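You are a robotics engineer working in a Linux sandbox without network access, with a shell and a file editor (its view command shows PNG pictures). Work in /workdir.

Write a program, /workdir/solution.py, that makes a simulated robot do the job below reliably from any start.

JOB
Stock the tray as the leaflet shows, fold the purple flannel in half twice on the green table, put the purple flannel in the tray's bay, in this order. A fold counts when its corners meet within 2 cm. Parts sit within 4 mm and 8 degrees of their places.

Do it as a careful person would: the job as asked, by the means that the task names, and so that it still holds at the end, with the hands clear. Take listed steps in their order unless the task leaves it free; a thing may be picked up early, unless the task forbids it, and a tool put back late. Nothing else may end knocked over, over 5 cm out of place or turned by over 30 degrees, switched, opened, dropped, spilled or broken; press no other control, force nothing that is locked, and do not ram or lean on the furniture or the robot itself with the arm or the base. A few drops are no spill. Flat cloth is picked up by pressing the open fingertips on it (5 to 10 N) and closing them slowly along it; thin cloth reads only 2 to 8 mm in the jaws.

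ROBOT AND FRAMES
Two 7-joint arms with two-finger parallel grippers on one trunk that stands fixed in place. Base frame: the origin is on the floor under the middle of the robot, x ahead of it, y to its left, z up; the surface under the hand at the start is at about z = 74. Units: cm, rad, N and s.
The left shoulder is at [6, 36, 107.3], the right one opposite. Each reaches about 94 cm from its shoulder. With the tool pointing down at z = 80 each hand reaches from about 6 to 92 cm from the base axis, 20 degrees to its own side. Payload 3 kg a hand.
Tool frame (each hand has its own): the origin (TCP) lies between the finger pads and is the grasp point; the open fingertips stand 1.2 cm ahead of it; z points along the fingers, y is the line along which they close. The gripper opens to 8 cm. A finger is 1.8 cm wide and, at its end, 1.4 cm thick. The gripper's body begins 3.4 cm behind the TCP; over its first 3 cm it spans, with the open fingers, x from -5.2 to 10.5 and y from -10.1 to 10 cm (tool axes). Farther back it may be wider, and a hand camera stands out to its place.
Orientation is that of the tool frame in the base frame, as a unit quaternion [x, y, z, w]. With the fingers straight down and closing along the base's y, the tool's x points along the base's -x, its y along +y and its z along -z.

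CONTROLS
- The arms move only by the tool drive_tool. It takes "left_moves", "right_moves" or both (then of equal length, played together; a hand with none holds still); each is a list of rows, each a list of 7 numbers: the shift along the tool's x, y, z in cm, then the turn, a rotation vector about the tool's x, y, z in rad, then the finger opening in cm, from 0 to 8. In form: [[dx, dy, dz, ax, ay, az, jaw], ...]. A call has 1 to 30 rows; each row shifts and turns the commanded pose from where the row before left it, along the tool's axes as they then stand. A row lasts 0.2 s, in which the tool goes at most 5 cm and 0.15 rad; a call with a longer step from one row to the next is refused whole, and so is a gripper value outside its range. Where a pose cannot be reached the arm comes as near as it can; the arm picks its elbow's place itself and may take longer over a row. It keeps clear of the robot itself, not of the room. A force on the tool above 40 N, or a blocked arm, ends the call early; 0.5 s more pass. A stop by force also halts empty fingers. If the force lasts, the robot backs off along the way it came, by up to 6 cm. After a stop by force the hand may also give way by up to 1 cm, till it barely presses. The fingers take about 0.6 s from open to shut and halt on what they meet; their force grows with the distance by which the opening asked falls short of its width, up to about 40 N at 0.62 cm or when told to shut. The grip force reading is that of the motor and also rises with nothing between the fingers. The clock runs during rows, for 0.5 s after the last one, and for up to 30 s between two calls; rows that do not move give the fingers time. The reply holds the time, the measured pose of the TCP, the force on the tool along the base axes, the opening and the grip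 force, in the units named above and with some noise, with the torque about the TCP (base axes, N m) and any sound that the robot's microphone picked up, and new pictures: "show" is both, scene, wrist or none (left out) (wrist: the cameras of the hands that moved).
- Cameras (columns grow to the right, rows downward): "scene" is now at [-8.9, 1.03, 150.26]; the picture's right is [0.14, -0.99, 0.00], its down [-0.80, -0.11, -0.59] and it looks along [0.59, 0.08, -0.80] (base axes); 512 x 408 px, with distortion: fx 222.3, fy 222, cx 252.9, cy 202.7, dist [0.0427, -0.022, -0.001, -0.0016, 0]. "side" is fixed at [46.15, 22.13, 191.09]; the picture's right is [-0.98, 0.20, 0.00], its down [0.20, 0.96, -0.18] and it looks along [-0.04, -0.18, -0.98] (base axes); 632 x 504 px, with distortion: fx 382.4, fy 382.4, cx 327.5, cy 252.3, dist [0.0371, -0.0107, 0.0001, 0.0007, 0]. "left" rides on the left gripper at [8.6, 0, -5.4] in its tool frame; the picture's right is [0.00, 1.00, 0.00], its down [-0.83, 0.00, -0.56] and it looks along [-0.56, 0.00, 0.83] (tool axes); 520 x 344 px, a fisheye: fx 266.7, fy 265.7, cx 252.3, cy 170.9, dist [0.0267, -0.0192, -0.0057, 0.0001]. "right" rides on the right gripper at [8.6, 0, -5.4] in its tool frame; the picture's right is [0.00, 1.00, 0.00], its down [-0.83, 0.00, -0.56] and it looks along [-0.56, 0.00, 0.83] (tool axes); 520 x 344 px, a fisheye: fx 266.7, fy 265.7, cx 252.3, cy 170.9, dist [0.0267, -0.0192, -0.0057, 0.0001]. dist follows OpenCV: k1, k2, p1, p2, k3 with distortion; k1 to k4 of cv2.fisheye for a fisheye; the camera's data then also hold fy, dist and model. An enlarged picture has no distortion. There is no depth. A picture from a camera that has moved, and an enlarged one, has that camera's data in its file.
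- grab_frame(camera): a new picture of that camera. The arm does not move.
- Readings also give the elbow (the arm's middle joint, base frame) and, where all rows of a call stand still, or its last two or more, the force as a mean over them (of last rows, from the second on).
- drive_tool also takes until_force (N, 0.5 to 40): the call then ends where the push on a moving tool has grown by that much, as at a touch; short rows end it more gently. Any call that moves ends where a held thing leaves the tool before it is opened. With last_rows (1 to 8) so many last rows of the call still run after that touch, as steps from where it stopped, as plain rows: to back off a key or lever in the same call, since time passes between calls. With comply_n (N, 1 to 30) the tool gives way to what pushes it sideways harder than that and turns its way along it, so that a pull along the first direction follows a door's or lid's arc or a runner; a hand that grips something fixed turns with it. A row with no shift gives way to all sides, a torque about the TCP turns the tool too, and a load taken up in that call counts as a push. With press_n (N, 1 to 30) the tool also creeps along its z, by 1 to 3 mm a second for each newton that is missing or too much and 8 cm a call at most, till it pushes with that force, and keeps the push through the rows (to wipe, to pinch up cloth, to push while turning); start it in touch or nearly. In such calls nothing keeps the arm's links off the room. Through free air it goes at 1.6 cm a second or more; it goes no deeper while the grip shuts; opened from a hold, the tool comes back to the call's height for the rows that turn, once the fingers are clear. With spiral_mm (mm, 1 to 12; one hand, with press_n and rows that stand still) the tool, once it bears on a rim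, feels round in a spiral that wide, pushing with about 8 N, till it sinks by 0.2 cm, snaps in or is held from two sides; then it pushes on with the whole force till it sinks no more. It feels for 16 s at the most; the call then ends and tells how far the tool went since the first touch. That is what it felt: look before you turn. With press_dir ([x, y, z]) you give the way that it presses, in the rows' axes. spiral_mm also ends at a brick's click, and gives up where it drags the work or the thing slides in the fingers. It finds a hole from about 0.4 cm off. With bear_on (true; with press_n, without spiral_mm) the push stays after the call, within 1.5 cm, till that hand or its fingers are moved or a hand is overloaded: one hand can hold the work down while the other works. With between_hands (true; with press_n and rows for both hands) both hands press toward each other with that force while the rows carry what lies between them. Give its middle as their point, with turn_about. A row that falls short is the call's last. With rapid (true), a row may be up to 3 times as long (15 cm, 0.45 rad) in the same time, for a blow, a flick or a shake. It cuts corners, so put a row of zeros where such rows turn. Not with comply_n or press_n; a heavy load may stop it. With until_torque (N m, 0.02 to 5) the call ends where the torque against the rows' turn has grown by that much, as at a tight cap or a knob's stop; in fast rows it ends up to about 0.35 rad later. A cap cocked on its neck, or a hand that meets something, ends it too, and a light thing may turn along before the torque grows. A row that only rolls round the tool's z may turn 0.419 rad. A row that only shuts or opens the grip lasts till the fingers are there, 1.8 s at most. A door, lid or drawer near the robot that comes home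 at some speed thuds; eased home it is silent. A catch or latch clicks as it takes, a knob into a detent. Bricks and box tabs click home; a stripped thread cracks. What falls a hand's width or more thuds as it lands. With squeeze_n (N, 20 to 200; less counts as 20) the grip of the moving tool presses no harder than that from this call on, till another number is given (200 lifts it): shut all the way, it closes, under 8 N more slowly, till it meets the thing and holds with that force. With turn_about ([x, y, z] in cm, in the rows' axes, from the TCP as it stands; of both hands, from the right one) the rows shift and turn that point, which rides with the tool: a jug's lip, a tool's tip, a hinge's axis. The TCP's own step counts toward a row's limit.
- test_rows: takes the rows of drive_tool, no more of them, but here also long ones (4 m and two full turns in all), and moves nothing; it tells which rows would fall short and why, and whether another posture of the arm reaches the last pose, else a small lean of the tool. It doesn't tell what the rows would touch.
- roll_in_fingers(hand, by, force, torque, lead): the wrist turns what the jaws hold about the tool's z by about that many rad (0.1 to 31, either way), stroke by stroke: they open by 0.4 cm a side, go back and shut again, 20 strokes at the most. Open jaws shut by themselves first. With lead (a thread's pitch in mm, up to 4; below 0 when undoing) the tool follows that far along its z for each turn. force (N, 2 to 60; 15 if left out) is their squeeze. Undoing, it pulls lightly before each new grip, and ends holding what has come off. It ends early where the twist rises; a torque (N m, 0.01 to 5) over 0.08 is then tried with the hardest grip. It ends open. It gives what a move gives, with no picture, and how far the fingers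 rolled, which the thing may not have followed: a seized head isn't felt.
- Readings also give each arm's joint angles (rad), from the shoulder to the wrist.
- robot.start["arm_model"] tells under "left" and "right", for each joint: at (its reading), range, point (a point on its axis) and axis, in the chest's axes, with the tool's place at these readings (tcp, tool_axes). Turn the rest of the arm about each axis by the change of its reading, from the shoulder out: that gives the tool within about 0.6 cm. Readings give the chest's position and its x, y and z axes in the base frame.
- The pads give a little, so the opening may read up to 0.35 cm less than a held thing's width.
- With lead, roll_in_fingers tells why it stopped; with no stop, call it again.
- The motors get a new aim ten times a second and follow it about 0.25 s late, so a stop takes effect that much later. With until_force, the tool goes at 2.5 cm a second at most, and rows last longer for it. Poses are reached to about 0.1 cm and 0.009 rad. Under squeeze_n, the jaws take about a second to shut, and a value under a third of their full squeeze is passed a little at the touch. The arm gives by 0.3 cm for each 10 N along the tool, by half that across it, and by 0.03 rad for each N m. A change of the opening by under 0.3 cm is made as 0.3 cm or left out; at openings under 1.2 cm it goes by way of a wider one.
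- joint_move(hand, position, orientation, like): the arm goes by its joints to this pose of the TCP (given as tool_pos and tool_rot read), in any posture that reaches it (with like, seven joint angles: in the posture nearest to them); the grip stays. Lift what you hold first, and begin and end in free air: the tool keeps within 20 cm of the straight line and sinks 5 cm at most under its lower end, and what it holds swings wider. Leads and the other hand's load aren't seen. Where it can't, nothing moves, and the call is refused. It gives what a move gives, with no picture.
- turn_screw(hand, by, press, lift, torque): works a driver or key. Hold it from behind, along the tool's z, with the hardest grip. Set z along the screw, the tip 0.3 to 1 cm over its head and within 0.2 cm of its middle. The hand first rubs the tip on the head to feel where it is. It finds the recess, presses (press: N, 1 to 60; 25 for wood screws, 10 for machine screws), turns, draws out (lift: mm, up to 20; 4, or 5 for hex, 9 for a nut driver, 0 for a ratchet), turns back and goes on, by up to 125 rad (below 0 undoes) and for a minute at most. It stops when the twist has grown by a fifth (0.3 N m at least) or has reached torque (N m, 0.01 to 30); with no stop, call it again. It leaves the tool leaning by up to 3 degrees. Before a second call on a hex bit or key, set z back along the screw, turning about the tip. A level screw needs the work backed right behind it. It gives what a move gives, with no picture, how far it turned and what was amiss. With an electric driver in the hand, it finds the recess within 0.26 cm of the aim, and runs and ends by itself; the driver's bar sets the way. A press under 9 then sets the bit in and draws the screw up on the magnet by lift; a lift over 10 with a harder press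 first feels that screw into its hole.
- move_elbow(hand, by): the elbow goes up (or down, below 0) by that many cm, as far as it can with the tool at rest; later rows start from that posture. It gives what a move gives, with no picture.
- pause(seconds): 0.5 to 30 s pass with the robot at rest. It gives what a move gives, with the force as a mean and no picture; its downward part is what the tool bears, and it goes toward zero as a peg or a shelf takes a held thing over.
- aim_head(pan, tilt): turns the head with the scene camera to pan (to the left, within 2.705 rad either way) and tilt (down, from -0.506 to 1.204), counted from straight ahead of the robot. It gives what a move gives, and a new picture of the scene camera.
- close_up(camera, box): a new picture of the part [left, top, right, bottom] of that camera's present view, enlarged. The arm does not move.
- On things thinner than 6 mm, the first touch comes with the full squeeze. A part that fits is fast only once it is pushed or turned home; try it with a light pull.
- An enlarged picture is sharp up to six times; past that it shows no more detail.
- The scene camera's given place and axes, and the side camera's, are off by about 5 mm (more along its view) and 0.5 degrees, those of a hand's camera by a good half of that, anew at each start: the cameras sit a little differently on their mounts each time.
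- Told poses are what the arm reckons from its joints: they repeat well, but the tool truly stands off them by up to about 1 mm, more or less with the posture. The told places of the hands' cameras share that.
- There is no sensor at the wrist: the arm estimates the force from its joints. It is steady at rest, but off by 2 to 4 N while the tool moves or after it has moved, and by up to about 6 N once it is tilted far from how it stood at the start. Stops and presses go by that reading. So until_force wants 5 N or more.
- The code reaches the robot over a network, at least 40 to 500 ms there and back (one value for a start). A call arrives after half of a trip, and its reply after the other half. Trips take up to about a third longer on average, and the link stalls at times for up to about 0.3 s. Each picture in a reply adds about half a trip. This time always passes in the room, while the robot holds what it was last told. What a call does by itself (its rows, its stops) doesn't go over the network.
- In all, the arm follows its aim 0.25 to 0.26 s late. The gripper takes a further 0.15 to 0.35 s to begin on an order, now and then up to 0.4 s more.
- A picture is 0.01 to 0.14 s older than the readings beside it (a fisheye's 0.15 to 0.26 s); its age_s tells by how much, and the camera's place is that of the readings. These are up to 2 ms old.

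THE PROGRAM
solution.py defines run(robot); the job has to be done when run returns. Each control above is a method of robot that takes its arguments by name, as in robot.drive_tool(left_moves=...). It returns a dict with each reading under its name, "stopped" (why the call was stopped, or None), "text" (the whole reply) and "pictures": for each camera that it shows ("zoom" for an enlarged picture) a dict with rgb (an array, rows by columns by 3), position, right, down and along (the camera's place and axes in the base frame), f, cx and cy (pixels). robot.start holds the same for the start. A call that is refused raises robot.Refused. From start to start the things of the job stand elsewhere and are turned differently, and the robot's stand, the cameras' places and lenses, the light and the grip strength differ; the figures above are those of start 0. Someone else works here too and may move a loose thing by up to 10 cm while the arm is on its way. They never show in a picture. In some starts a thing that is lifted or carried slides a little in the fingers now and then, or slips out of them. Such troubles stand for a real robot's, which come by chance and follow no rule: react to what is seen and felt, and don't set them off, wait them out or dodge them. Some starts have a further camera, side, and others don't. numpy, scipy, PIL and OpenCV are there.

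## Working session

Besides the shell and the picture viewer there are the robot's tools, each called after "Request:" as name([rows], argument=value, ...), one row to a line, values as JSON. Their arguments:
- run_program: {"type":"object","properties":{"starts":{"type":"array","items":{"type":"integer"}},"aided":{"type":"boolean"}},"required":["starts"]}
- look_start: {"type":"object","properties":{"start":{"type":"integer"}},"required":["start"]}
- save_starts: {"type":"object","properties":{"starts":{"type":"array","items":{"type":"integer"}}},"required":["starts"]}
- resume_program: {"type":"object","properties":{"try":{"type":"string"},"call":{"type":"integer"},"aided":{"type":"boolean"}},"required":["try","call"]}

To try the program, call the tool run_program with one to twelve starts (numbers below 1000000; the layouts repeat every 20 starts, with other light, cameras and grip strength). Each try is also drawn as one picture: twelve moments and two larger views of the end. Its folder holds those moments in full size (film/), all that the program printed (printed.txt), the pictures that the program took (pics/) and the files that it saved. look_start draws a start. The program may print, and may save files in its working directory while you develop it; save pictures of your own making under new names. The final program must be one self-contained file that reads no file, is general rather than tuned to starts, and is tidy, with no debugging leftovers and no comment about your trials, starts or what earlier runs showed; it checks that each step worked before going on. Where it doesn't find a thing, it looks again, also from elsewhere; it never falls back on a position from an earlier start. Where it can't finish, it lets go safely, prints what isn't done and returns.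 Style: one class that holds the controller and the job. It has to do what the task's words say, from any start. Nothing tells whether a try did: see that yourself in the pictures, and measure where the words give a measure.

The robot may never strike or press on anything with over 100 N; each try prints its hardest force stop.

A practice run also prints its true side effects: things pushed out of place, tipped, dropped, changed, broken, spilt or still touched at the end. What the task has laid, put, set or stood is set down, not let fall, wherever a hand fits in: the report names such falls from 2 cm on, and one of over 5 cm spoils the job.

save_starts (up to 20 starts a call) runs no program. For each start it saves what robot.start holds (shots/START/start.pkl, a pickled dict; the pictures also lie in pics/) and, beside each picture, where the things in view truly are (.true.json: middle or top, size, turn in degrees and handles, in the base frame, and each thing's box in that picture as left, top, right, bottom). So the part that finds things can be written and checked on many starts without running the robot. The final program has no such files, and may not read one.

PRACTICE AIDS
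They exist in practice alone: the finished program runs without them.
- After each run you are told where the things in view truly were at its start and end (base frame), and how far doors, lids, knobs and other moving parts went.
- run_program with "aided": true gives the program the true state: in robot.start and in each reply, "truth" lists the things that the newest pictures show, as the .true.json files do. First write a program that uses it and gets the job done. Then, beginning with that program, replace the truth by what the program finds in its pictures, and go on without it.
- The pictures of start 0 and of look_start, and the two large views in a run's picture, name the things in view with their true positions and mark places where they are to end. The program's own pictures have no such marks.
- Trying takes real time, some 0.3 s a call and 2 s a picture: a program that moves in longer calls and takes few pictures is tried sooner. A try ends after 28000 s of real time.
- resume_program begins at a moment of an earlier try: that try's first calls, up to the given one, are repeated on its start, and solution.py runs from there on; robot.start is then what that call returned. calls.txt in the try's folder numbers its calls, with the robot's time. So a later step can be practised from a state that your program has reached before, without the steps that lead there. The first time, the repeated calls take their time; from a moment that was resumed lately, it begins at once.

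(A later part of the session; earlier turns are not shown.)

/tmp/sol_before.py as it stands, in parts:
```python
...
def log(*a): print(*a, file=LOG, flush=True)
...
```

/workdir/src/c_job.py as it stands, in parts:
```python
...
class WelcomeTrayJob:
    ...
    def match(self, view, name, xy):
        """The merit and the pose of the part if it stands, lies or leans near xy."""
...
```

Request:
run_program(starts=[125,127,129,130,132,133,136,137,138,139,140,141], aided=true)

```text
start 125: the program ran to its end; ended at 609 s after 306 calls; force stops 0; side effects: none; picture: runs/041_start125/film.png
truly, at the start (base frame, cm): little green bottle middle [40.3, 41.5, 78.0], turned 28.0 degrees; little pink bottle middle [32.2, 32.5, 78.0], turned -89.0 degrees; little black bottle middle [35.1, 41.7, 78.0], turned -120.0 degrees; little yellow bottle middle [30.7, 25.0, 78.0], turned 122.0 degrees; blue tumbler middle [36.3, 16.6, 78.0], turned -85.0 degrees; soap dish middle [38.8, 29.1, 75.0], turned -165.0 degrees; guest soap middle [36.8, 3.5, 75.2], turned 164.0 degrees; purple flannel middle [47.6, -34.4, 75.7], its own corners [[44.0, -30.0, 74.3], [37.0, -44.0, 74.4], [46.4, -41.7, 75.0], [59.8, -29.4, 74.3]], 39% lying open; green table top [68.4, -5.0, 74.0], turned -90.0 degrees; tray's bay top [55.4, 14.8, 74.6], turned -90.0 degrees; welcome tray middle [55.4, 22.0, 75.4], turned -90.0 degrees
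truly, at the end (base frame, cm): little green bottle middle [63.5, 37.2, 78.6], turned -88.0 degrees; little pink bottle middle [58.2, 37.1, 78.6], turned -91.0 degrees; little black bottle middle [78.1, -24.3, 75.4], turned -120.0 degrees; little yellow bottle middle [47.4, 37.1, 78.6], turned -90.0 degrees; blue tumbler middle [36.3, 16.6, 78.0], turned -85.0 degrees; soap dish middle [38.5, 28.8, 75.0], turned -162.0 degrees; guest soap middle [36.8, 3.5, 75.2], turned 164.0 degrees; purple flannel middle [47.6, -34.4, 75.7], its own corners [[44.0, -30.0, 74.3], [37.0, -44.0, 74.4], [46.4, -41.7, 75.0], [59.8, -29.4, 74.3]], 39% lying open; green table top [68.4, -5.0, 74.0], turned -90.0 degrees; tray's bay top [55.4, 14.8, 74.6], turned -90.0 degrees; welcome tray middle [55.4, 22.0, 75.4], turned -90.0 degrees; leaflet middle [87.7, 11.8, 87.3], turned -106.0 degrees
EXC

start 127: the program ran to its end; ended at 871 s after 347 calls; force stops 0; side effects: none; picture: runs/041_start127/film.png
truly, at the start (base frame, cm): little green bottle middle [35.5, 39.3, 78.0], turned 28.0 degrees; little pink bottle middle [41.4, 25.4, 78.0], turned 18.0 degrees; little black bottle middle [40.9, 16.5, 78.0], turned -74.0 degrees; little yellow bottle middle [42.7, 30.8, 78.0], turned 151.0 degrees; blue tumbler middle [40.9, 8.7, 78.0], turned -91.0 degrees; soap dish middle [44.1, 39.2, 75.0], turned 12.0 degrees; guest soap middle [51.8, -0.3, 75.2], turned -179.0 degrees; purple flannel middle [57.9, -29.1, 75.8], its own corners [[55.1, -24.2, 74.3], [47.0, -37.5, 74.4], [53.2, -37.9, 77.8], [71.0, -26.7, 74.3]], 37% lying open; green table top [73.4, 0.0, 74.0], turned -90.0 degrees; tray's bay top [60.4, 19.8, 74.6], turned -90.0 degrees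; welcome tray middle [60.4, 27.0, 75.4], turned -90.0 degrees
truly, at the end (base frame, cm): little green bottle middle [68.6, 42.1, 78.6], turned -89.0 degrees; little pink bottle middle [63.2, 42.1, 78.6], turned -92.0 degrees; little black bottle middle [57.8, 42.2, 78.6], turned -88.0 degrees; little yellow bottle middle [52.2, 42.1, 78.6], turned -89.0 degrees; blue tumbler middle [65.6, 35.1, 78.6], turned -62.0 degrees; soap dish middle [55.5, 35.2, 75.6], turned 90.0 degrees; guest soap middle [55.5, 35.3, 76.3], turned -88.0 degrees; purple flannel middle [61.8, 20.9, 76.1], its own corners [[55.3, 14.1, 74.9], [57.4, 14.5, 74.9], [56.1, 13.4, 78.5], [54.4, 14.4, 75.8]], 25% lying open; green table top [73.4, 0.0, 74.0], turned -90.0 degrees; tray's bay top [60.4, 19.8, 74.6], turned -90.0 degrees; welcome tray middle [60.4, 27.0, 75.4], turned -90.0 degrees; leaflet middle [96.8, 25.1, 87.3], turned -103.0 degrees

start 129: the program ran to its end; ended at 831 s after 434 calls; force stops 1, the hardest at 40 N; side effects: none; picture: runs/041_start129/film.png
truly, at the start (base frame, cm): little green bottle middle [55.3, 47.6, 78.0], turned 177.0 degrees; little pink bottle middle [49.8, 19.7, 78.0], turned -100.0 degrees; little black bottle middle [45.7, 12.4, 78.0], turned -35.0 degrees; little yellow bottle middle [42.7, 39.4, 78.0], turned -11.0 degrees; blue tumbler middle [45.2, 30.8, 78.0], turned 169.0 degrees; soap dish middle [46.4, 1.0, 75.0], turned 106.0 degrees; guest soap middle [48.4, -9.3, 75.2], turned 105.0 degrees; purple flannel middle [62.0, -33.9, 75.8], its own corners [[58.8, -29.4, 74.3], [51.1, -43.1, 74.4], [58.0, -41.6, 77.9], [75.5, -30.3, 74.3]], 38% lying open; green table top [78.4, -5.0, 74.0], turned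 -90.0 degrees; tray's bay top [65.4, 14.8, 74.6], turned -90.0 degrees; welcome tray middle [65.4, 22.0, 75.4], turned -90.0 degrees; leaflet middle [92.3, 20.4, 87.3], turned -86.0 degrees
truly, at the end (base frame, cm): little green bottle middle [73.6, 37.3, 78.6], turned -88.0 degrees; little pink bottle middle [68.4, 37.2, 78.6], turned -91.0 degrees; little black bottle middle [62.8, 37.2, 78.6], turned -89.0 degrees; little yellow bottle middle [57.6, 37.0, 78.6], turned -92.0 degrees; blue tumbler middle [70.9, 30.3, 78.6], turned 139.0 degrees; soap dish middle [60.7, 30.2, 75.6], turned 91.0 degrees; guest soap middle [60.7, 29.9, 76.3], turned 91.0 degrees; purple flannel middle [66.8, 16.0, 76.2], its own corners [[59.4, 9.9, 77.5], [60.5, 10.9, 78.8], [60.5, 10.1, 74.9], [59.2, 9.5, 75.1]], 25% lying open; green table top [78.4, -5.0, 74.0], turned -90.0 degrees; tray's bay top [66.0, 14.9, 74.6], turned -89.0 degrees; welcome tray middle [65.9, 22.0, 75.4], turned -89.0 degrees; leaflet middle [92.3, 20.4, 87.3], turned -86.0 degrees

start 130: the program ran to its end; ended at 867 s after 427 calls; force stops 3, the hardest at 40 N; side effects: none; picture: runs/041_start130/film.png
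truly, at the start (base frame, cm): little green bottle middle [49.0, 60.7, 78.0], turned 80.0 degrees; little pink bottle middle [46.5, 55.5, 78.0], turned 176.0 degrees; little black bottle middle [42.5, 32.6, 78.0], turned -27.0 degrees; little yellow bottle middle [45.8, 42.8, 78.0], turned 30.0 degrees; blue tumbler middle [41.7, 23.0, 78.0], turned 93.0 degrees; soap dish middle [40.0, 11.6, 75.0], turned -92.0 degrees; guest soap middle [52.8, -13.4, 75.2], turned 47.0 degrees; purple flannel middle [62.4, -35.1, 75.8], its own corners [[58.3, -30.5, 74.3], [53.1, -46.2, 74.4], [62.0, -42.3, 75.1], [74.0, -28.7, 74.3]], 39% lying open; green table top [73.4, 0.0, 74.0], turned -90.0 degrees; tray's bay top [60.4, 19.8, 74.6], turned -90.0 degrees; welcome tray middle [60.4, 27.0, 75.4], turned -90.0 degrees; leaflet middle [91.5, 41.0, 87.3], turned -74.0 degrees
truly, at the end (base frame, cm): little green bottle middle [68.7, 41.6, 78.6], turned -89.0 degrees; little pink bottle middle [63.1, 41.6, 78.6], turned -89.0 degrees; little black bottle middle [57.7, 41.8, 78.6], turned -94.0 degrees; little yellow bottle middle [52.5, 41.8, 78.6], turned -93.0 degrees; blue tumbler middle [65.5, 34.6, 78.6], turned 60.0 degrees; soap dish middle [55.4, 34.9, 75.6], turned -92.0 degrees; guest soap middle [55.5, 35.0, 76.3], turned 89.0 degrees; purple flannel middle [62.3, 21.2, 76.2], its own corners [[54.5, 15.1, 76.6], [57.4, 13.9, 78.2], [55.4, 14.6, 74.9], [54.8, 14.7, 74.9]], 25% lying open; green table top [73.4, 0.0, 74.0], turned -90.0 degrees; tray's bay top [59.9, 19.4, 74.6], turned -91.0 degrees; welcome tray middle [60.1, 26.5, 75.4], turned -91.0 degrees

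start 132: the program ran to its end; ended at 850 s after 390 calls; force stops 0; side effects: none; picture: runs/041_start132/film.png
truly, at the start (base frame, cm): little green bottle middle [41.5, 38.8, 78.0], turned 155.0 degrees; little pink bottle middle [41.8, 9.8, 78.0], turned -150.0 degrees; little black bottle middle [40.8, 0.4, 78.0], turned 94.0 degrees; little yellow bottle middle [52.8, 40.6, 78.0], turned 172.0 degrees; blue tumbler middle [43.2, 20.5, 78.0], turned -122.0 degrees; soap dish middle [39.8, -13.9, 75.0], turned -149.0 degrees; guest soap middle [49.6, -14.4, 75.2], turned 79.0 degrees; purple flannel middle [65.1, -36.4, 75.7], its own corners [[60.9, -32.4, 74.3], [57.9, -48.5, 74.4], [63.8, -46.1, 74.9], [75.4, -30.3, 74.4]], 37% lying open; green table top [73.4, -10.0, 74.0], turned -90.0 degrees; tray's bay top [60.4, 9.8, 74.6], turned -90.0 degrees; welcome tray middle [60.4, 17.0, 75.4], turned -90.0 degrees; leaflet middle [87.5, 9.4, 87.3], turned -88.0 degrees
truly, at the end (base frame, cm): little green bottle middle [68.6, 32.2, 78.6], turned -88.0 degrees; little pink bottle middle [63.2, 32.2, 78.6], turned -86.0 degrees; little black bottle middle [57.8, 32.3, 78.6], turned -88.0 degrees; little yellow bottle middle [52.4, 32.2, 78.6], turned -87.0 degrees; blue tumbler middle [65.7, 25.1, 78.6], turned -153.0 degrees; soap dish middle [55.5, 25.2, 75.6], turned -90.0 degrees; guest soap middle [55.3, 25.1, 76.3], turned 91.0 degrees; purple flannel middle [60.3, 11.8, 76.0], its own corners [[52.4, 6.4, 74.9], [53.3, 6.2, 77.0], [51.7, 6.3, 75.9], [51.2, 6.2, 75.1]], 26% lying open; green table top [73.4, -10.0, 74.0], turned -90.0 degrees; tray's bay top [60.5, 9.8, 74.6], turned -90.0 degrees; welcome tray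 middle [60.5, 17.0, 75.4], turned -90.0 degrees; leaflet middle [87.5, 9.4, 87.3], turned -88.0 degrees

start 133: the program ran to its end; ended at 657 s after 362 calls; force stops 1, the hardest at 44 N; side effects: none; picture: runs/041_start133/film.png
truly, at the start (base frame, cm): little green bottle middle [34.5, 20.2, 78.0], turned 48.0 degrees; little pink bottle middle [28.9, 37.5, 78.0], turned 54.0 degrees; little black bottle middle [33.5, 28.9, 78.0], turned 93.0 degrees; little yellow bottle middle [25.7, 12.7, 78.0], turned -107.0 degrees; blue tumbler middle [32.2, 12.6, 78.0], turned -75.0 degrees; soap dish middle [31.2, -0.2, 75.0], turned 92.0 degrees; guest soap middle [40.6, -8.3, 75.2], turned 162.0 degrees; purple flannel middle [49.8, -33.7, 75.6], its own corners [[46.5, -28.9, 74.3], [39.0, -42.8, 74.4], [45.6, -43.3, 74.6], [63.2, -29.9, 74.3]], 40% lying open; green table top [63.4, -5.0, 74.0], turned -90.0 degrees; tray's bay top [50.4, 14.8, 74.6], turned -90.0 degrees; welcome tray middle [50.4, 22.0, 75.4], turned -90.0 degrees; leaflet middle [83.4, 26.3, 87.3], turned -95.0 degrees
truly, at the end (base frame, cm): little green bottle middle [58.1, 28.5, 78.6], turned -83.0 degrees; little pink bottle middle [52.7, 28.1, 78.6], turned -79.0 degrees; little black bottle middle [47.3, 27.7, 78.6], turned -87.0 degrees; little yellow bottle middle [50.2, 18.4, 77.4], turned 76.0 degrees; blue tumbler middle [55.7, 21.3, 78.6], turned -9.0 degrees; soap dish middle [45.2, 20.7, 77.4], turned 90.0 degrees; guest soap middle [40.5, -8.8, 75.2], turned 161.0 degrees; purple flannel middle [49.8, -33.7, 75.6], its own corners [[46.5, -28.9, 74.3], [39.0, -42.8, 74.4], [45.6, -43.3, 74.6], [63.2, -29.9, 74.3]], 40% lying open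; green table top [63.4, -5.0, 74.0], turned -90.0 degrees; tray's bay top [51.8, 5.5, 74.6], turned -86.0 degrees; welcome tray middle [51.2, 12.6, 75.4], turned -86.0 degrees; leaflet middle [83.4, 26.3, 87.3], turned -95.0 degrees
EXC

start 136: the program ran to its end; ended at 838 s after 397 calls; force stops 1, the hardest at 40 N; side effects: none; picture: runs/041_start136/film.png
truly, at the start (base frame, cm): little green bottle middle [30.0, 39.3, 78.0], turned -135.0 degrees; little pink bottle middle [31.2, -9.8, 78.0], turned 179.0 degrees; little black bottle middle [41.2, 50.3, 78.0], turned -158.0 degrees; little yellow bottle middle [35.4, 28.2, 78.0], turned 110.0 degrees; blue tumbler middle [27.1, 27.5, 78.0], turned -51.0 degrees; soap dish middle [41.8, 2.4, 75.0], turned 158.0 degrees; guest soap middle [31.5, 1.5, 75.2], turned 69.0 degrees; purple flannel middle [49.6, -22.9, 75.6], its own corners [[47.2, -18.3, 74.3], [39.2, -31.8, 74.4], [44.3, -29.8, 75.4], [62.2, -19.4, 74.3]], 36% lying open; green table top [63.4, 0.0, 74.0], turned -90.0 degrees; tray's bay top [50.4, 19.8, 74.6], turned -90.0 degrees; welcome tray middle [50.4, 27.0, 75.4], turned -90.0 degrees; leaflet middle [79.8, 37.5, 87.3], turned -104.0 degrees
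truly, at the end (base frame, cm): little green bottle middle [58.5, 42.2, 78.6], turned -90.0 degrees; little pink bottle middle [53.2, 42.2, 78.6], turned -89.0 degrees; little black bottle middle [47.8, 42.2, 78.6], turned -88.0 degrees; little yellow bottle middle [42.4, 42.3, 78.6], turned -88.0 degrees; blue tumbler middle [55.6, 35.2, 78.6], turned -24.0 degrees; soap dish middle [45.5, 35.2, 75.6], turned 90.0 degrees; guest soap middle [45.5, 35.2, 76.3], turned 88.0 degrees; purple flannel middle [70.3, -41.1, 75.3], its own corners [[77.6, -39.9, 74.3], [66.4, -24.6, 74.6], [73.9, -43.6, 74.3], [61.6, -52.4, 74.4]], 49% lying open; green table top [63.4, 0.0, 74.0], turned -90.0 degrees; tray's bay top [50.4, 19.8, 74.6], turned -90.0 degrees; leaflet middle [80.0, 37.6, 87.3], turned -104.0 degrees; welcome tray middle [50.4, 27.0, 75.4], turned -90.0 degrees

start 137: the program ran to its end; ended at 842 s after 382 calls; force stops 0; side effects: none; picture: runs/041_start137/film.png
truly, at the start (base frame, cm): little green bottle middle [51.0, 51.1, 78.0], turned 87.0 degrees; little pink bottle middle [61.5, -8.4, 78.0], turned -116.0 degrees; little black bottle middle [44.9, 22.3, 78.0], turned 69.0 degrees; little yellow bottle middle [42.5, 50.9, 78.0], turned 15.0 degrees; blue tumbler middle [48.5, -20.8, 78.0], turned 77.0 degrees; soap dish middle [42.4, 10.2, 75.0], turned -164.0 degrees; guest soap middle [38.8, 0.3, 75.2], turned 16.0 degrees; purple flannel middle [52.8, -32.1, 75.7], its own corners [[47.9, -29.3, 74.3], [48.2, -45.4, 74.4], [54.5, -42.1, 74.8], [62.6, -22.4, 74.3]], 38% lying open; green table top [73.4, -5.0, 74.0], turned -90.0 degrees; tray's bay top [60.4, 14.8, 74.6], turned -90.0 degrees; welcome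 tray middle [60.4, 22.0, 75.4], turned -90.0 degrees
truly, at the end (base frame, cm): little green bottle middle [68.6, 37.2, 78.6], turned -90.0 degrees; little pink bottle middle [63.2, 37.1, 78.6], turned -91.0 degrees; little black bottle middle [57.7, 37.2, 78.6], turned -88.0 degrees; little yellow bottle middle [52.4, 37.1, 78.6], turned -91.0 degrees; blue tumbler middle [65.6, 30.2, 78.6], turned 133.0 degrees; soap dish middle [55.5, 30.1, 75.6], turned -90.0 degrees; guest soap middle [55.5, 30.2, 76.3], turned 93.0 degrees; purple flannel middle [61.8, 17.1, 76.1], its own corners [[55.5, 11.0, 76.8], [54.1, 11.4, 75.7], [57.3, 11.1, 75.7], [55.2, 12.7, 74.9]], 24% lying open; green table top [73.4, -5.0, 74.0], turned -90.0 degrees; tray's bay top [60.5, 14.9, 74.6], turned -90.0 degrees; welcome tray middle [60.5, 22.0, 75.4], turned -90.0 degrees; leaflet middle [94.4, 21.7, 87.3], turned -97.0 degrees

start 138: the program ran to its end; ended at 846 s after 393 calls; force stops 0; side effects: none; picture: runs/041_start138/film.png
truly, at the start (base frame, cm): little green bottle middle [40.8, 52.5, 78.0], turned 133.0 degrees; little pink bottle middle [50.4, 0.5, 78.0], turned -60.0 degrees; little black bottle middle [35.7, 40.7, 78.0], turned -48.0 degrees; little yellow bottle middle [32.1, 34.9, 78.0], turned -175.0 degrees; blue tumbler middle [38.8, 26.2, 78.0], turned -99.0 degrees; soap dish middle [33.9, 11.9, 75.0], turned -89.0 degrees; guest soap middle [37.1, -10.5, 75.2], turned 75.0 degrees; purple flannel middle [54.7, -32.0, 75.5], its own corners [[49.8, -28.6, 74.3], [50.5, -45.6, 74.4], [54.8, -41.8, 74.8], [65.3, -23.3, 74.3]], 39% lying open; green table top [68.4, 0.0, 74.0], turned -90.0 degrees; tray's bay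 top [55.4, 19.8, 74.6], turned -90.0 degrees; welcome tray middle [55.4, 27.0, 75.4], turned -90.0 degrees; leaflet middle [80.7, 25.6, 87.3], turned -95.0 degrees
truly, at the end (base frame, cm): little green bottle middle [63.6, 42.1, 78.6], turned -92.0 degrees; little pink bottle middle [58.2, 42.1, 78.6], turned -92.0 degrees; little black bottle middle [52.8, 42.2, 78.6], turned -89.0 degrees; little yellow bottle middle [47.4, 42.3, 78.6], turned -88.0 degrees; blue tumbler middle [60.7, 35.2, 78.6], turned -65.0 degrees; soap dish middle [50.4, 35.2, 75.6], turned -91.0 degrees; guest soap middle [50.5, 35.2, 76.3], turned 91.0 degrees; purple flannel middle [51.8, -48.1, 74.3], its own corners [[55.2, -68.3, 74.3], [31.4, -51.9, 74.6], [48.1, -27.5, 74.6], [72.2, -44.5, 74.3]], 100% lying open; green table top [68.4, 0.0, 74.0], turned -90.0 degrees; tray's bay top [55.4, 19.8, 74.6], turned -90.0 degrees; welcome tray middle [55.4, 27.0, 75.4], turned -90.0 degrees; leaflet middle [80.7, 25.6, 87.3], turned -95.0 degrees

start 139: the program ran to its end; ended at 854 s after 409 calls; force stops 0; side effects: none; picture: runs/041_start139/film.png
truly, at the start (base frame, cm): little green bottle middle [46.3, 31.5, 78.0], turned 82.0 degrees; little pink bottle middle [56.0, 45.9, 78.0], turned 150.0 degrees; little black bottle middle [43.0, 45.0, 78.0], turned 141.0 degrees; little yellow bottle middle [40.8, 22.1, 78.0], turned 45.0 degrees; blue tumbler middle [40.8, 13.8, 78.0], turned 114.0 degrees; soap dish middle [46.3, -11.8, 75.0], turned 123.0 degrees; guest soap middle [57.0, -3.7, 75.2], turned -114.0 degrees; purple flannel middle [58.2, -38.4, 75.6], its own corners [[54.1, -34.9, 74.3], [51.7, -50.6, 74.4], [56.5, -48.5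, 74.9], [70.0, -31.2, 74.3]], 38% lying open; green table top [73.4, -5.0, 74.0], turned -90.0 degrees; tray's bay top [60.4, 14.8, 74.6], turned -90.0 degrees; welcome tray middle [60.4, 22.0, 75.4], turned -90.0 degrees
truly, at the end (base frame, cm): little green bottle middle [68.6, 37.1, 78.6], turned -91.0 degrees; little pink bottle middle [63.2, 37.3, 78.6], turned -88.0 degrees; little black bottle middle [57.7, 37.2, 78.6], turned -88.0 degrees; little yellow bottle middle [52.3, 37.1, 78.6], turned -92.0 degrees; blue tumbler middle [65.5, 30.1, 78.6], turned 146.0 degrees; soap dish middle [55.5, 30.2, 75.6], turned 90.0 degrees; guest soap middle [55.5, 30.3, 76.3], turned -89.0 degrees; purple flannel middle [60.9, -27.6, 74.7], its own corners [[72.9, -38.4, 75.0], [56.4, -21.9, 74.3], [61.9, -12.0, 74.9], [71.2, -39.2, 75.6]], 50% lying open; green table top [73.4, -5.0, 74.0], turned -90.0 degrees; tray's bay top [60.4, 14.8, 74.6], turned -90.0 degrees; welcome tray middle [60.4, 22.0, 75.4], turned -90.0 degrees

start 140: the program ran to its end; ended at 840 s after 339 calls; force stops 0; side effects: none; picture: runs/041_start140/film.png
truly, at the start (base frame, cm): little green bottle middle [38.7, 25.8, 78.0], turned 131.0 degrees; little pink bottle middle [53.0, -13.8, 78.0], turned 29.0 degrees; little black bottle middle [50.1, 39.7, 78.0], turned -39.0 degrees; little yellow bottle middle [46.9, -9.6, 78.0], turned 63.0 degrees; blue tumbler middle [36.1, 17.1, 78.0], turned -81.0 degrees; soap dish middle [35.9, 4.8, 75.0], turned 129.0 degrees; guest soap middle [40.2, -19.9, 75.2], turned 29.0 degrees; purple flannel middle [51.2, -33.7, 75.5], its own corners [[45.9, -31.4, 74.3], [48.0, -47.5, 74.4], [53.7, -43.0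, 75.0], [59.5, -22.6, 74.3]], 39% lying open; green table top [68.4, -10.0, 74.0], turned -90.0 degrees; tray's bay top [55.4, 9.8, 74.6], turned -90.0 degrees; welcome tray middle [55.4, 17.0, 75.4], turned -90.0 degrees; leaflet middle [77.8, 30.3, 87.3], turned -90.0 degrees
truly, at the end (base frame, cm): little green bottle middle [63.5, 31.8, 78.6], turned -90.0 degrees; little pink bottle middle [58.0, 31.9, 78.6], turned -90.0 degrees; little black bottle middle [52.7, 32.1, 78.6], turned -93.0 degrees; little yellow bottle middle [47.3, 32.2, 78.6], turned -91.0 degrees; blue tumbler middle [60.4, 24.9, 78.6], turned -109.0 degrees; soap dish middle [50.3, 25.1, 75.6], turned 89.0 degrees; guest soap middle [50.3, 24.9, 76.3], turned 89.0 degrees; purple flannel middle [56.6, 11.1, 76.2], its own corners [[48.8, 4.7, 76.5], [50.6, 4.7, 78.5], [50.2, 5.0, 74.9], [49.2, 5.0, 75.2]], 25% lying open; green table top [68.4, -10.0, 74.0], turned -90.0 degrees; tray's bay top [54.8, 9.6, 74.6], turned -91.0 degrees; welcome tray middle [55.0, 16.8, 75.4], turned -91.0 degrees; leaflet middle [77.8, 30.3, 87.3], turned -90.0 degrees

start 141: the program ran to its end; ended at 853 s after 420 calls; force stops 0; side effects: none; picture: runs/041_start141/film.png
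truly, at the start (base frame, cm): little green bottle middle [46.1, 49.2, 78.0], turned -56.0 degrees; little pink bottle middle [51.2, 25.7, 78.0], turned 8.0 degrees; little black bottle middle [49.3, 41.3, 78.0], turned 30.0 degrees; little yellow bottle middle [53.4, 50.7, 78.0], turned 14.0 degrees; blue tumbler middle [64.8, 0.8, 78.0], turned -139.0 degrees; soap dish middle [50.6, 15.1, 75.0], turned -174.0 degrees; guest soap middle [58.8, -10.0, 75.2], turned 40.0 degrees; purple flannel middle [73.5, -24.1, 75.7], its own corners [[69.6, -19.5, 74.3], [63.4, -34.2, 74.4], [72.5, -31.4, 75.1], [85.6, -18.3, 74.3]], 38% lying open; green table top [83.4, 0.0, 74.0], turned -90.0 degrees; tray's bay top [70.4, 19.8, 74.6], turned -90.0 degrees; welcome tray middle [70.4, 27.0, 75.4], turned -90.0 degrees; leaflet middle [99.2, 19.4, 87.3], turned -86.0 degrees
truly, at the end (base frame, cm): little green bottle middle [78.7, 42.2, 78.6], turned -90.0 degrees; little pink bottle middle [73.2, 42.1, 78.6], turned -92.0 degrees; little black bottle middle [67.9, 42.1, 78.6], turned -91.0 degrees; little yellow bottle middle [62.5, 42.0, 78.6], turned -91.0 degrees; blue tumbler middle [75.8, 35.3, 78.6], turned -108.0 degrees; soap dish middle [65.6, 35.2, 75.6], turned 90.0 degrees; guest soap middle [65.5, 35.1, 76.3], turned 90.0 degrees; purple flannel middle [71.9, 21.4, 76.4], its own corners [[65.3, 14.6, 74.9], [64.3, 14.5, 74.9], [65.8, 13.0, 76.6], [66.9, 13.5, 77.0]], 24% lying open; green table top [83.4, 0.0, 74.0], turned -90.0 degrees; tray's bay top [70.7, 19.9, 74.6], turned -89.0 degrees; welcome tray middle [70.7, 27.0, 75.4], turned -89.0 degrees; leaflet middle [99.2, 19.4, 87.3], turned -86.0 degrees
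```

```bash
cd /workdir; cat > gv.py <<'E'
import sys,re,numpy as np
np.set_printoptions(precision=1,suppress=True,linewidth=220,sign=' ')
T=[]
for run in sys.argv[1:]:
    cur=None
    for l in open(run+'/log.txt'):
        if l.startswith(('TRIAL','STROKE')): cur=dict(run=run[-3:],name=l.strip(),stop='');T.append(cur)
        m=re.match(r'  @(\w+) +G(\S+) (\[.*?\]) (\[\[.*\]\]) gap (\S+) z(\S+) (\S+)',l)
        if m and cur: cur[m[1]]=(float(m[2]),np.array(eval(m[3])),np.array(eval(m[4])),float(m[5]),float(m[6]),float(m[7]))
        if cur and 'close' not in cur and ('STOP' in l or 'SHORT' in l): cur['stop']+='S'
if __name__=='__main__':
  for t in T:
    if 'close' in t:
        b,c=t['before'],t['close'];d=(c[2]-b[2])[:,:2]
        print(t['run'],t['name'][:34].ljust(34),'G %.1f>%.1f'%(b[0],c[0]),'pre',*b[2][:,:2],'d',*d,'z',c[2][:,2],*(['j%.2f f%.0f'%(t['shut'][3],t['down'][5])] if 'shut' in t else []),t['stop'])
E
python3 gv.py runs/041* | sed 's/TRIAL //'
```

```text
127 P0 A3.5 R3 D0.0 bay0         G 1.4>1.9 pre [-0.3 -0. ] [ 0.  -0.2] [-0.5 -1.3] d [ 0.   0.7] [ 0.1  1.4] [-0.3  0.8] z [ 0.3  1.2  2.6] j1.30 f14 S
127 P1 A3.5 R3 D1.5 bay1         G 1.9>3.0 pre [-0.3  0.7] [ 0.1  1.2] [-0.8 -0.5] d [-0.1  1.4] [-0.2  1.8] [-0.3  1.8] z [ 0.   0.9  3.6] j1.39 f4 
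129 P0 A7.5 R3 D0.0 bay0         G 1.1>3.5 pre [ 0.7  0.5] [-0.3  0.9] [ 0.6  0.5] d [-2.3 -0.3] [-3.2 -1.3] [-3.5 -1.4] z [-0.1  0.9  2.8] j0.95 f13 
129 STROKE h2.1 inset4.5 [2.4, 0.7]    G 3.5>2.6 pre [-1.6  0.2] [-3.5 -0.4] [-2.9 -0.9] d [ 0.   0.8] [ 0.9  0.6] [ 1.1  0.7] z [ 0.   0.6  2.1] 
129 STROKE h1.7 inset4.5 [2.0, 0.3]    G 2.6>1.4 pre [-1.6  1. ] [-2.6  0.2] [-1.8 -0.2] d [ 1.   0.1] [ 1.2  0.1] [ 1.5  0.2] z [ 0.   1.2  2.2] 
129 P1 A7.5 R3 D1.5 bay1         G 1.4>2.3 pre [-0.6  1.1] [-1.4  0.3] [-0.3  0. ] d [-0.2  0.1] [-0.8  0.4] [-0.9  0.1] z [ 0.   1.7  3.4] j1.17 f6 
129 STROKE h2.1 inset4.5 [1.5, -0.2]   G 2.3>2.3 pre [-0.8  1.2] [-2.2  0.7] [-1.2  0.1] d [-0.3 -0.1] [-0.1 -0.3] [ 0.1 -0.3] z [ 0.   1.1  2.8] 
129 STROKE h1.3 inset4.5 [1.4, 0.1]    G 2.3>2.2 pre [-1.1  1.1] [-2.3  0.4] [-1.1 -0.2] d [ 0.1  0. ] [ 0.2  0.1] [ 0.3 -0.1] z [ 0.   1.   2.9] 
129 P1 A7.5 R3 D1.5 bay1         G 2.2>2.3 pre [-1.   1.1] [-2.1  0.5] [-0.8 -0.3] d [ 0.1  0. ] [-0.1  0. ] [ 0.   0.3] z [ 0.   1.6  3.3] j1.01 f4 S
129 STROKE h2.1 inset4.5 [1.2, -0.1]   G 2.3>2.2 pre [-0.9  1.1] [-2.2  0.5] [-0.8  0. ] d [-0.4  0. ] [ 0.  -0.1] [ 0.2 -0.1] z [ 0.   1.5  3. ] 
129 STROKE h1.3 inset4.5 [1.0, 0.0]    G 2.2>1.9 pre [-1.3  1.1] [-2.2  0.4] [-0.6 -0.1] d [ 0.3  0.1] [ 0.3  0. ] [ 0.4 -0.2] z [ 0.   1.4  3.1] 
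129 P1 A7.5 R1 D0.0 bay1         G 1.9>1.9 pre [-1.   1.2] [-1.9  0.4] [-0.2 -0.3] d [-0.2 -0.1] [ 0.  0.] [ 0.   0.3] z [ 0.   2.   3.5] j1.10 f4 
129 P1 A3.5 R3 D1.5 bay1         G 1.9>2.5 pre [-1.2  1.1] [-1.9  0.4] [-0.2  0. ] d [ 0.2 -1.6] [ 1.   1.6] [ 0.9  1.4] z [-0.4  2.2  3.3] j1.13 f9 
129 STROKE h2.1 inset4.5 [-0.2, -1.6]  G 2.5>1.8 pre [-1.  -0.5] [-0.9  2. ] [ 0.7  1.4] d [-0.1  0.6] [ 0.  -1.6] [ 0.  -1.6] z [ 0.   2.   3.2] 
129 P1 A3.5 R1 D1.5 bay1         G 1.8>3.1 pre [-1.1  0.1] [-0.9  0.4] [ 0.7 -0.2] d [ 0.2  2.1] [ 0.3  2.6] [-0.1  2.6] z [ 0.   2.1  3.4] j1.13 f5 
129 STROKE h1.3 inset4.5 [-0.3, -2.5]  G 3.1>2.4 pre [-0.9  2.2] [-0.6  3. ] [ 0.6  2.4] d [-0.2 -0.1] [-0.5 -1.2] [-0.6 -2.1] z [ 0.   1.9  2.9] 
129 P0 A7.5 R3 D0.0 bay1         G 2.4>1.9 pre [-1.1  2.1] [-1.1  1.8] [ 0.   0.3] d [ 0.5 -0.8] [ 0.9 -0.7] [ 0.8 -0.3] z [ 0.2  2.6  3.9] j1.12 f19 SS
130 P0 A3.5 R3 D0.0 bay0         G 1.4>1.6 pre [ 0.2  0. ] [ 0.2  0. ] [-0.2 -1.3] d [ 0.2  1.1] [ 0.2  1.6] [ 0.2  1.3] z [ 0.3  1.8  3.8] j1.18 f15 SS
130 P0 A7.5 R1 D1.5 bay1         G 1.6>2.1 pre [ 0.4  1.1] [ 0.4  1.6] [ 0.  0.] d [-0.5 -0.5] [-0.6 -0.9] [-0.7 -1.3] z [ 1.   2.3  3.6] j1.15 f12 
130 P0 A3.5 R1 D1.5 bay1         G 2.1>2.6 pre [-0.1  0.6] [-0.2  0.7] [-0.7 -1.3] d [ 0.5  1.6] [ 0.8  1.8] [ 0.6  1.7] z [ 0.7  2.3  3.7] j1.15 f7 
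130 P1 A7.5 R3 D1.5 bay1         G 2.6>2.1 pre [ 0.4  2.2] [ 0.6  2.5] [-0.1  0.4] d [-0.1 -1.1] [-0.1 -0.9] [ 0.  -0.8] z [ 0.2  1.7  3.7] j1.26 f6 S
130 P0 A3.5 R3 D1.5 bay1         G 2.1>2.0 pre [ 0.3  1.1] [ 0.5  1.6] [-0.1 -0.4] d [-0.1 -0.3] [ 0.  -0.6] [-0.3 -0.4] z [ 0.1  1.6  3.8] j1.26 f4 
130 P0 A3.5 R3 D1.5 bay1         G 2.0>2.0 pre [ 0.2  0.8] [ 0.5  1. ] [-0.4 -0.8] d [ 0.  -0.1] [ 0.1 -0.2] [ 0.  -0.1] z [ 0.   1.6  3.8] j1.29 f6 
130 P1 A3.5 R3 D1.5 bay1         G 2.0>2.7 pre [ 0.2  0.7] [ 0.6  0.8] [-0.4 -0.9] d [ 0.1  1.8] [ 0.1  1.8] [ 0.1  1.9] z [ 0.   1.6  3.8] j1.55 f1 SS
130 STROKE h2.1 inset4.5 [0.1, -1.4]   G 2.7>2.9 pre [ 0.3  2.5] [ 0.7  2.6] [-0.3  1. ] d [ 0.   0.4] [-0.1  0.2] [ 0.1 -0.6] z [ 0.   1.6  3.1] 
130 P0 A3.5 R1 D0.0 bay1         G 2.9>2.8 pre [ 0.3  2.9] [ 0.6  2.8] [-0.2  0.4] d [-0.2 -1.7] [-0.3 -0.6] [-0.2 -0.9] z [ 0.   1.9  3.6] j1.29 f7 
130 P0 A3.5 R3 D1.5 bay1         G 2.8>3.1 pre [ 0.1  1.2] [ 0.3  2.2] [-0.4 -0.5] d [ 0.  -0.6] [ 0.2 -1.3] [-0.3 -1.5] z [ 0.   1.7  3.3] j1.26 f3 
132 P1 A3.5 R1 D0.0 bay0         G 1.1>2.4 pre [-0.3 -0.2] [-0.4  0.2] [-0.2 -0.9] d [ 0.3  1.9] [-0.6  2. ] [-0.8  1.5] z [ 0.   0.7  3.7] j1.27 f8 
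132 STROKE h1.7 inset4.5 [0.9, -1.1]   G 2.4>2.2 pre [ 0.   1.7] [-1.   2.2] [-1.   0.6] d [-0.4  0. ] [ 0.  -0.2] [ 0.4 -0.6] z [ 0.  1.  3.] 
132 P0 A3.5 R1 D0.0 bay1         G 2.2>1.9 pre [-0.4  1.7] [-1.  2.] [-0.6  0. ] d [-0.1  0.1] [ 0.2 -0.3] [-0.4  0.3] z [ 0.   0.6  3.5] j1.33 f12 
132 P1 A3.5 R1 D0.0 bay1         G 1.9>2.5 pre [-0.5  1.8] [-0.8  1.7] [-1.   0.3] d [-0.3  0.1] [-0.6  0.4] [-0.6  0.4] z [ 0.4  1.3  4.3] j1.43 f8 
132 STROKE h2.1 inset4.5 [1.4, -1.2]   G 2.5>2.4 pre [-0.8  1.9] [-1.4  2.1] [-1.6  0.7] d [ 0.5  0.5] [ 0.7  0.1] [ 0.6 -0.1] z [ 0.   0.8  2.9] 
132 STROKE h1.7 inset4.5 [0.9, -1.1]   G 2.4>2.5 pre [-0.3  2.4] [-0.7  2.2] [-1.   0.6] d [-0.5 -0.2] [-0.5 -0.2] [ 0.6 -0.9] z [ 0.   0.9  2.9] 
132 P1 A7.5 R0 D1.5 bay1         G 2.5>3.9 pre [-0.8  2.2] [-1.2  2. ] [-0.4 -0.3] d [ 0.  -2.5] [-0.5 -3.1] [-1.2 -3.3] z [ 0.   0.8  2.7] j1.36 f2 
132 STROKE h1.3 inset4.5 [1.1, 2.2]    G 3.9>2.6 pre [-0.8 -0.3] [-1.7 -1.1] [-1.6 -3.6] d [ 0.2  1. ] [ 1.3  1.5] [ 1.3  1.7] z [ 0.3  1.   2.1] 
132 STROKE h1.3 inset4.5 [0.2, 1.4]    G 2.6>2.0 pre [-0.6  0.7] [-0.4  0.4] [-0.3 -1.9] d [ 0.1  0.1] [ 0.   0.1] [ 0.2  0.7] z [ 0.3  1.   2.1] 
132 STROKE h1.0 inset7.5 [0.0, -1.2]   G 2.0>2.3 pre [-0.5  0.8] [-0.4  0.5] [-0.1 -1.2] d [ 0.  -0.1] [ 0.1 -0.2] [-0.1 -0.4] z [ 0.4  1.1  2.2] 
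132 STROKE h2.1 inset4.5 [0.1, 1.1]    G 2.3>2.1 pre [-0.5  0.7] [-0.3  0.3] [-0.2 -1.6] d [ 0.   0.1] [-0.1  0.1] [-0.2  0.3] z [ 0.3  1.   2.2] 
132 STROKE h1.0 inset7.5 [0.0, -1.2]   G 2.1>2.6 pre [-0.5  0.8] [-0.4  0.4] [-0.4 -1.3] d [ 0.1  0. ] [ 0.1 -0.3] [ 0.  -0.5] z [ 0.4  1.1  2.2] 
132 STROKE h1.3 inset4.5 [0.2, 1.4]    G 2.6>2.1 pre [-0.4  0.8] [-0.3  0.1] [-0.4 -1.8] d [ 0.2  0.4] [ 0.2  0.6] [ 0.2  0.9] z [ 0.2  1.   2.1] 
136 P0 A3.5 R3 D1.5 bay0         G 1.3>11.0 pre [-0.1 -0. ] [ 0.2  0.9] [ 0.1 -0.4] d [ 3.4  9.3] [ 3.6  9.4] [ 3.1  9.2] z [-0.4  0.1  2.3] j0.90 f11 
137 P0 A7.5 R1 D1.5 bay0         G 1.4>1.6 pre [ 0.7 -0.8] [-0.3  0.1] [-0.5 -1.1] d [-0.8  0.3] [-0.6  0.8] [-0.4  0.8] z [ 1.5  2.   2.7] j1.25 f12 
137 P1 A3.5 R0 D1.5 bay1         G 1.6>2.0 pre [-0.1 -0.5] [-0.9  0.9] [-0.9 -0.3] d [ 0.2 -0.4] [ 0.1  0. ] [-0.2 -0.5] z [ 0.6  0.9  1.5] j1.02 f0 
137 P0 A7.5 R1 D1.5 bay1         G 2.0>1.9 pre [ 0.1 -0.9] [-0.8  0.9] [-1.1 -0.8] d [ 0.5  1.1] [ 0.8  1. ] [ 0.4  1. ] z [ 1.6  1.9  2.6] j1.25 f14 S
137 P1 A7.5 R0 D0.0 bay1         G 1.9>2.5 pre [ 0.6  0.2] [ 0.   1.9] [-0.7  0.2] d [-0.9 -2.1] [-1. -2.] [-1. -2.] z [ 0.5  0.9  1.3] j1.22 f0 
137 STROKE h1.3 inset4.5 [1.4, 1.5]    G 2.5>2.1 pre [-0.3 -1.9] [-1.  -0.1] [-1.7 -1.8] d [ 0.5  0.7] [ 1.  1.] [ 1.   1.1] z [ 0.4  0.8  1.3] 
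137 P0 A7.5 R1 D0.0 bay1         G 2.1>2.2 pre [ 0.2 -1.2] [ 0.   0.9] [-0.7 -0.7] d [-0.7  0.2] [-0.6  0.3] [-0.3  0.6] z [ 1.3  1.1  2.6] j1.25 f11 
137 P0 A3.5 R3 D1.5 bay1         G 2.2>2.5 pre [-0.5 -1. ] [-0.6  1.2] [-1.  -0.1] d [ 0.2  1. ] [ 0.1  1.3] [-0.2  1.4] z [ 1.5  1.   2.6] j1.09 f9 
137 STROKE h2.1 inset4.5 [1.0, -1.6]   G 2.5>2.6 pre [-0.3  0. ] [-0.5  2.5] [-1.2  1.3] d [ 0.3 -1.6] [ 0.2 -1.5] [ 0.3 -1.6] z [ 1.1  1.1  2.3] 
137 P0 A7.5 R1 D0.0 bay1         G 2.6>3.2 pre [-0.  -1.6] [-0.3  1. ] [-0.9 -0.3] d [-1.5 -0.5] [-1.1  0.1] [-1.1  0. ] z [ 0.8  0.9  1.9] j1.12 f15 S
137 STROKE h1.7 inset4.5 [1.9, -0.0]   G 3.2>3.2 pre [-1.5 -2.1] [-1.4  1.1] [-2.  -0.3] d [-0.1  0. ] [ 0.1  0. ] [ 0.3  0. ] z [ 0.8  0.8  1.9] 
140 P1 A3.5 R1 D0.0 bay0         G 1.5>1.9 pre [ 0.2  0.2] [ 0.2  0.8] [ 0.9 -0.5] d [-0.5  0.8] [-0.6  0.2] [-0.7 -0.3] z [ 1.   2.3  3.5] j1.30 f9 
140 P0 A3.5 R1 D0.0 bay1         G 1.9>2.0 pre [-0.3  1. ] [-0.4  1. ] [ 0.2 -0.8] d [ 0.4 -0.3] [ 0.2 -0.1] [-0.2 -0.3] z [ 0.4  1.7  3.4] j1.25 f9 
140 P0 A7.5 R1 D1.5 bay1         G 2.0>1.8 pre [ 0.1  0.7] [-0.2  0.9] [-0.  -1.1] d [-0.1  0.3] [-0.1  0.5] [-0.3  0.7] z [ 0.3  1.6  3.6] j1.34 f12 
141 P0 A7.5 R1 D0.0 bay0         G 1.4>1.9 pre [ 0.6  1.1] [-0.3  0.4] [ 1.1  0.6] d [-1.1 -0.3] [-1.6 -0.4] [-1.4 -0.8] z [ 1.2  2.2  2.8] j1.33 f8 
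141 P1 A7.5 R3 D0.0 bay1         G 1.9>1.8 pre [-0.5  0.8] [-1.9  0. ] [-0.3 -0.2] d [ 1.2  0.8] [ 1.4  1.1] [ 1.3  1. ] z [ 0.4  2.   2.7] j1.19 f10 
141 P0 A3.5 R1 D1.5 bay1         G 1.8>3.4 pre [ 0.7  1.6] [-0.5  1.1] [ 1.   0.8] d [ 0.1 -1.1] [ 0.5  2.1] [ 0.5  2.3] z [-0.2  2.6  3.1] j1.30 f6 
141 STROKE h1.7 inset4.5 [-0.8, -2.4]  G 3.4>1.9 pre [ 0.8  0.5] [ 0.   3.2] [ 1.5  3.1] d [-0.8  0.6] [-0.9 -1.5] [-1.1 -1.7] z [ 0.   3.1  3.5] 
141 P1 A3.5 R3 D1.5 bay1         G 1.9>1.4 pre [ 0.   1.1] [-0.9  1.7] [ 0.4  1.4] d [-0.4 -0.3] [-0.4 -2. ] [-0.7 -1.7] z [ 0.   2.3  2.7] j1.36 f4 
141 P0 A3.5 R3 D0.0 bay1         G 1.4>2.4 pre [-0.4  0.8] [-1.3 -0.3] [-0.3 -0.3] d [ 0.   1.6] [ 0.   1.7] [-0.2  1.8] z [ 0.   3.   3.4] j1.33 f5 
141 STROKE h2.1 inset4.5 [0.5, -1.5]   G 2.4>3.0 pre [-0.4  2.4] [-1.3  1.4] [-0.5  1.5] d [ 0.3  0.6] [ 0.1  0. ] [ 0.3 -1. ] z [ 0.   2.7  2.8] 
141 P0 A3.5 R1 D1.5 bay1         G 3.0>2.4 pre [-0.1  3. ] [-1.2  1.4] [-0.2  0.5] d [ 0.  -0.6] [-0.3 -0.2] [-0.5  0. ] z [ 0.   2.6  2.9] j1.48 f10 
141 STROKE h1.7 inset4.5 [0.9, -0.7]   G 2.4>2.8 pre [-0.1  2.4] [-1.5  1.2] [-0.7  0.5] d [ 0.   0.4] [ 0.1  0.2] [ 0.1 -0.2] z [ 0.   2.6  2.8] 
141 P0 A3.5 R0 D0.0 bay1         G 2.8>2.8 pre [-0.1  2.8] [-1.4  1.4] [-0.6  0.3] d [ 0.  -1.8] [-0.2 -1.9] [-0.5 -1.9] z [ 0.   1.7  2.1] j1.42 f0 
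```

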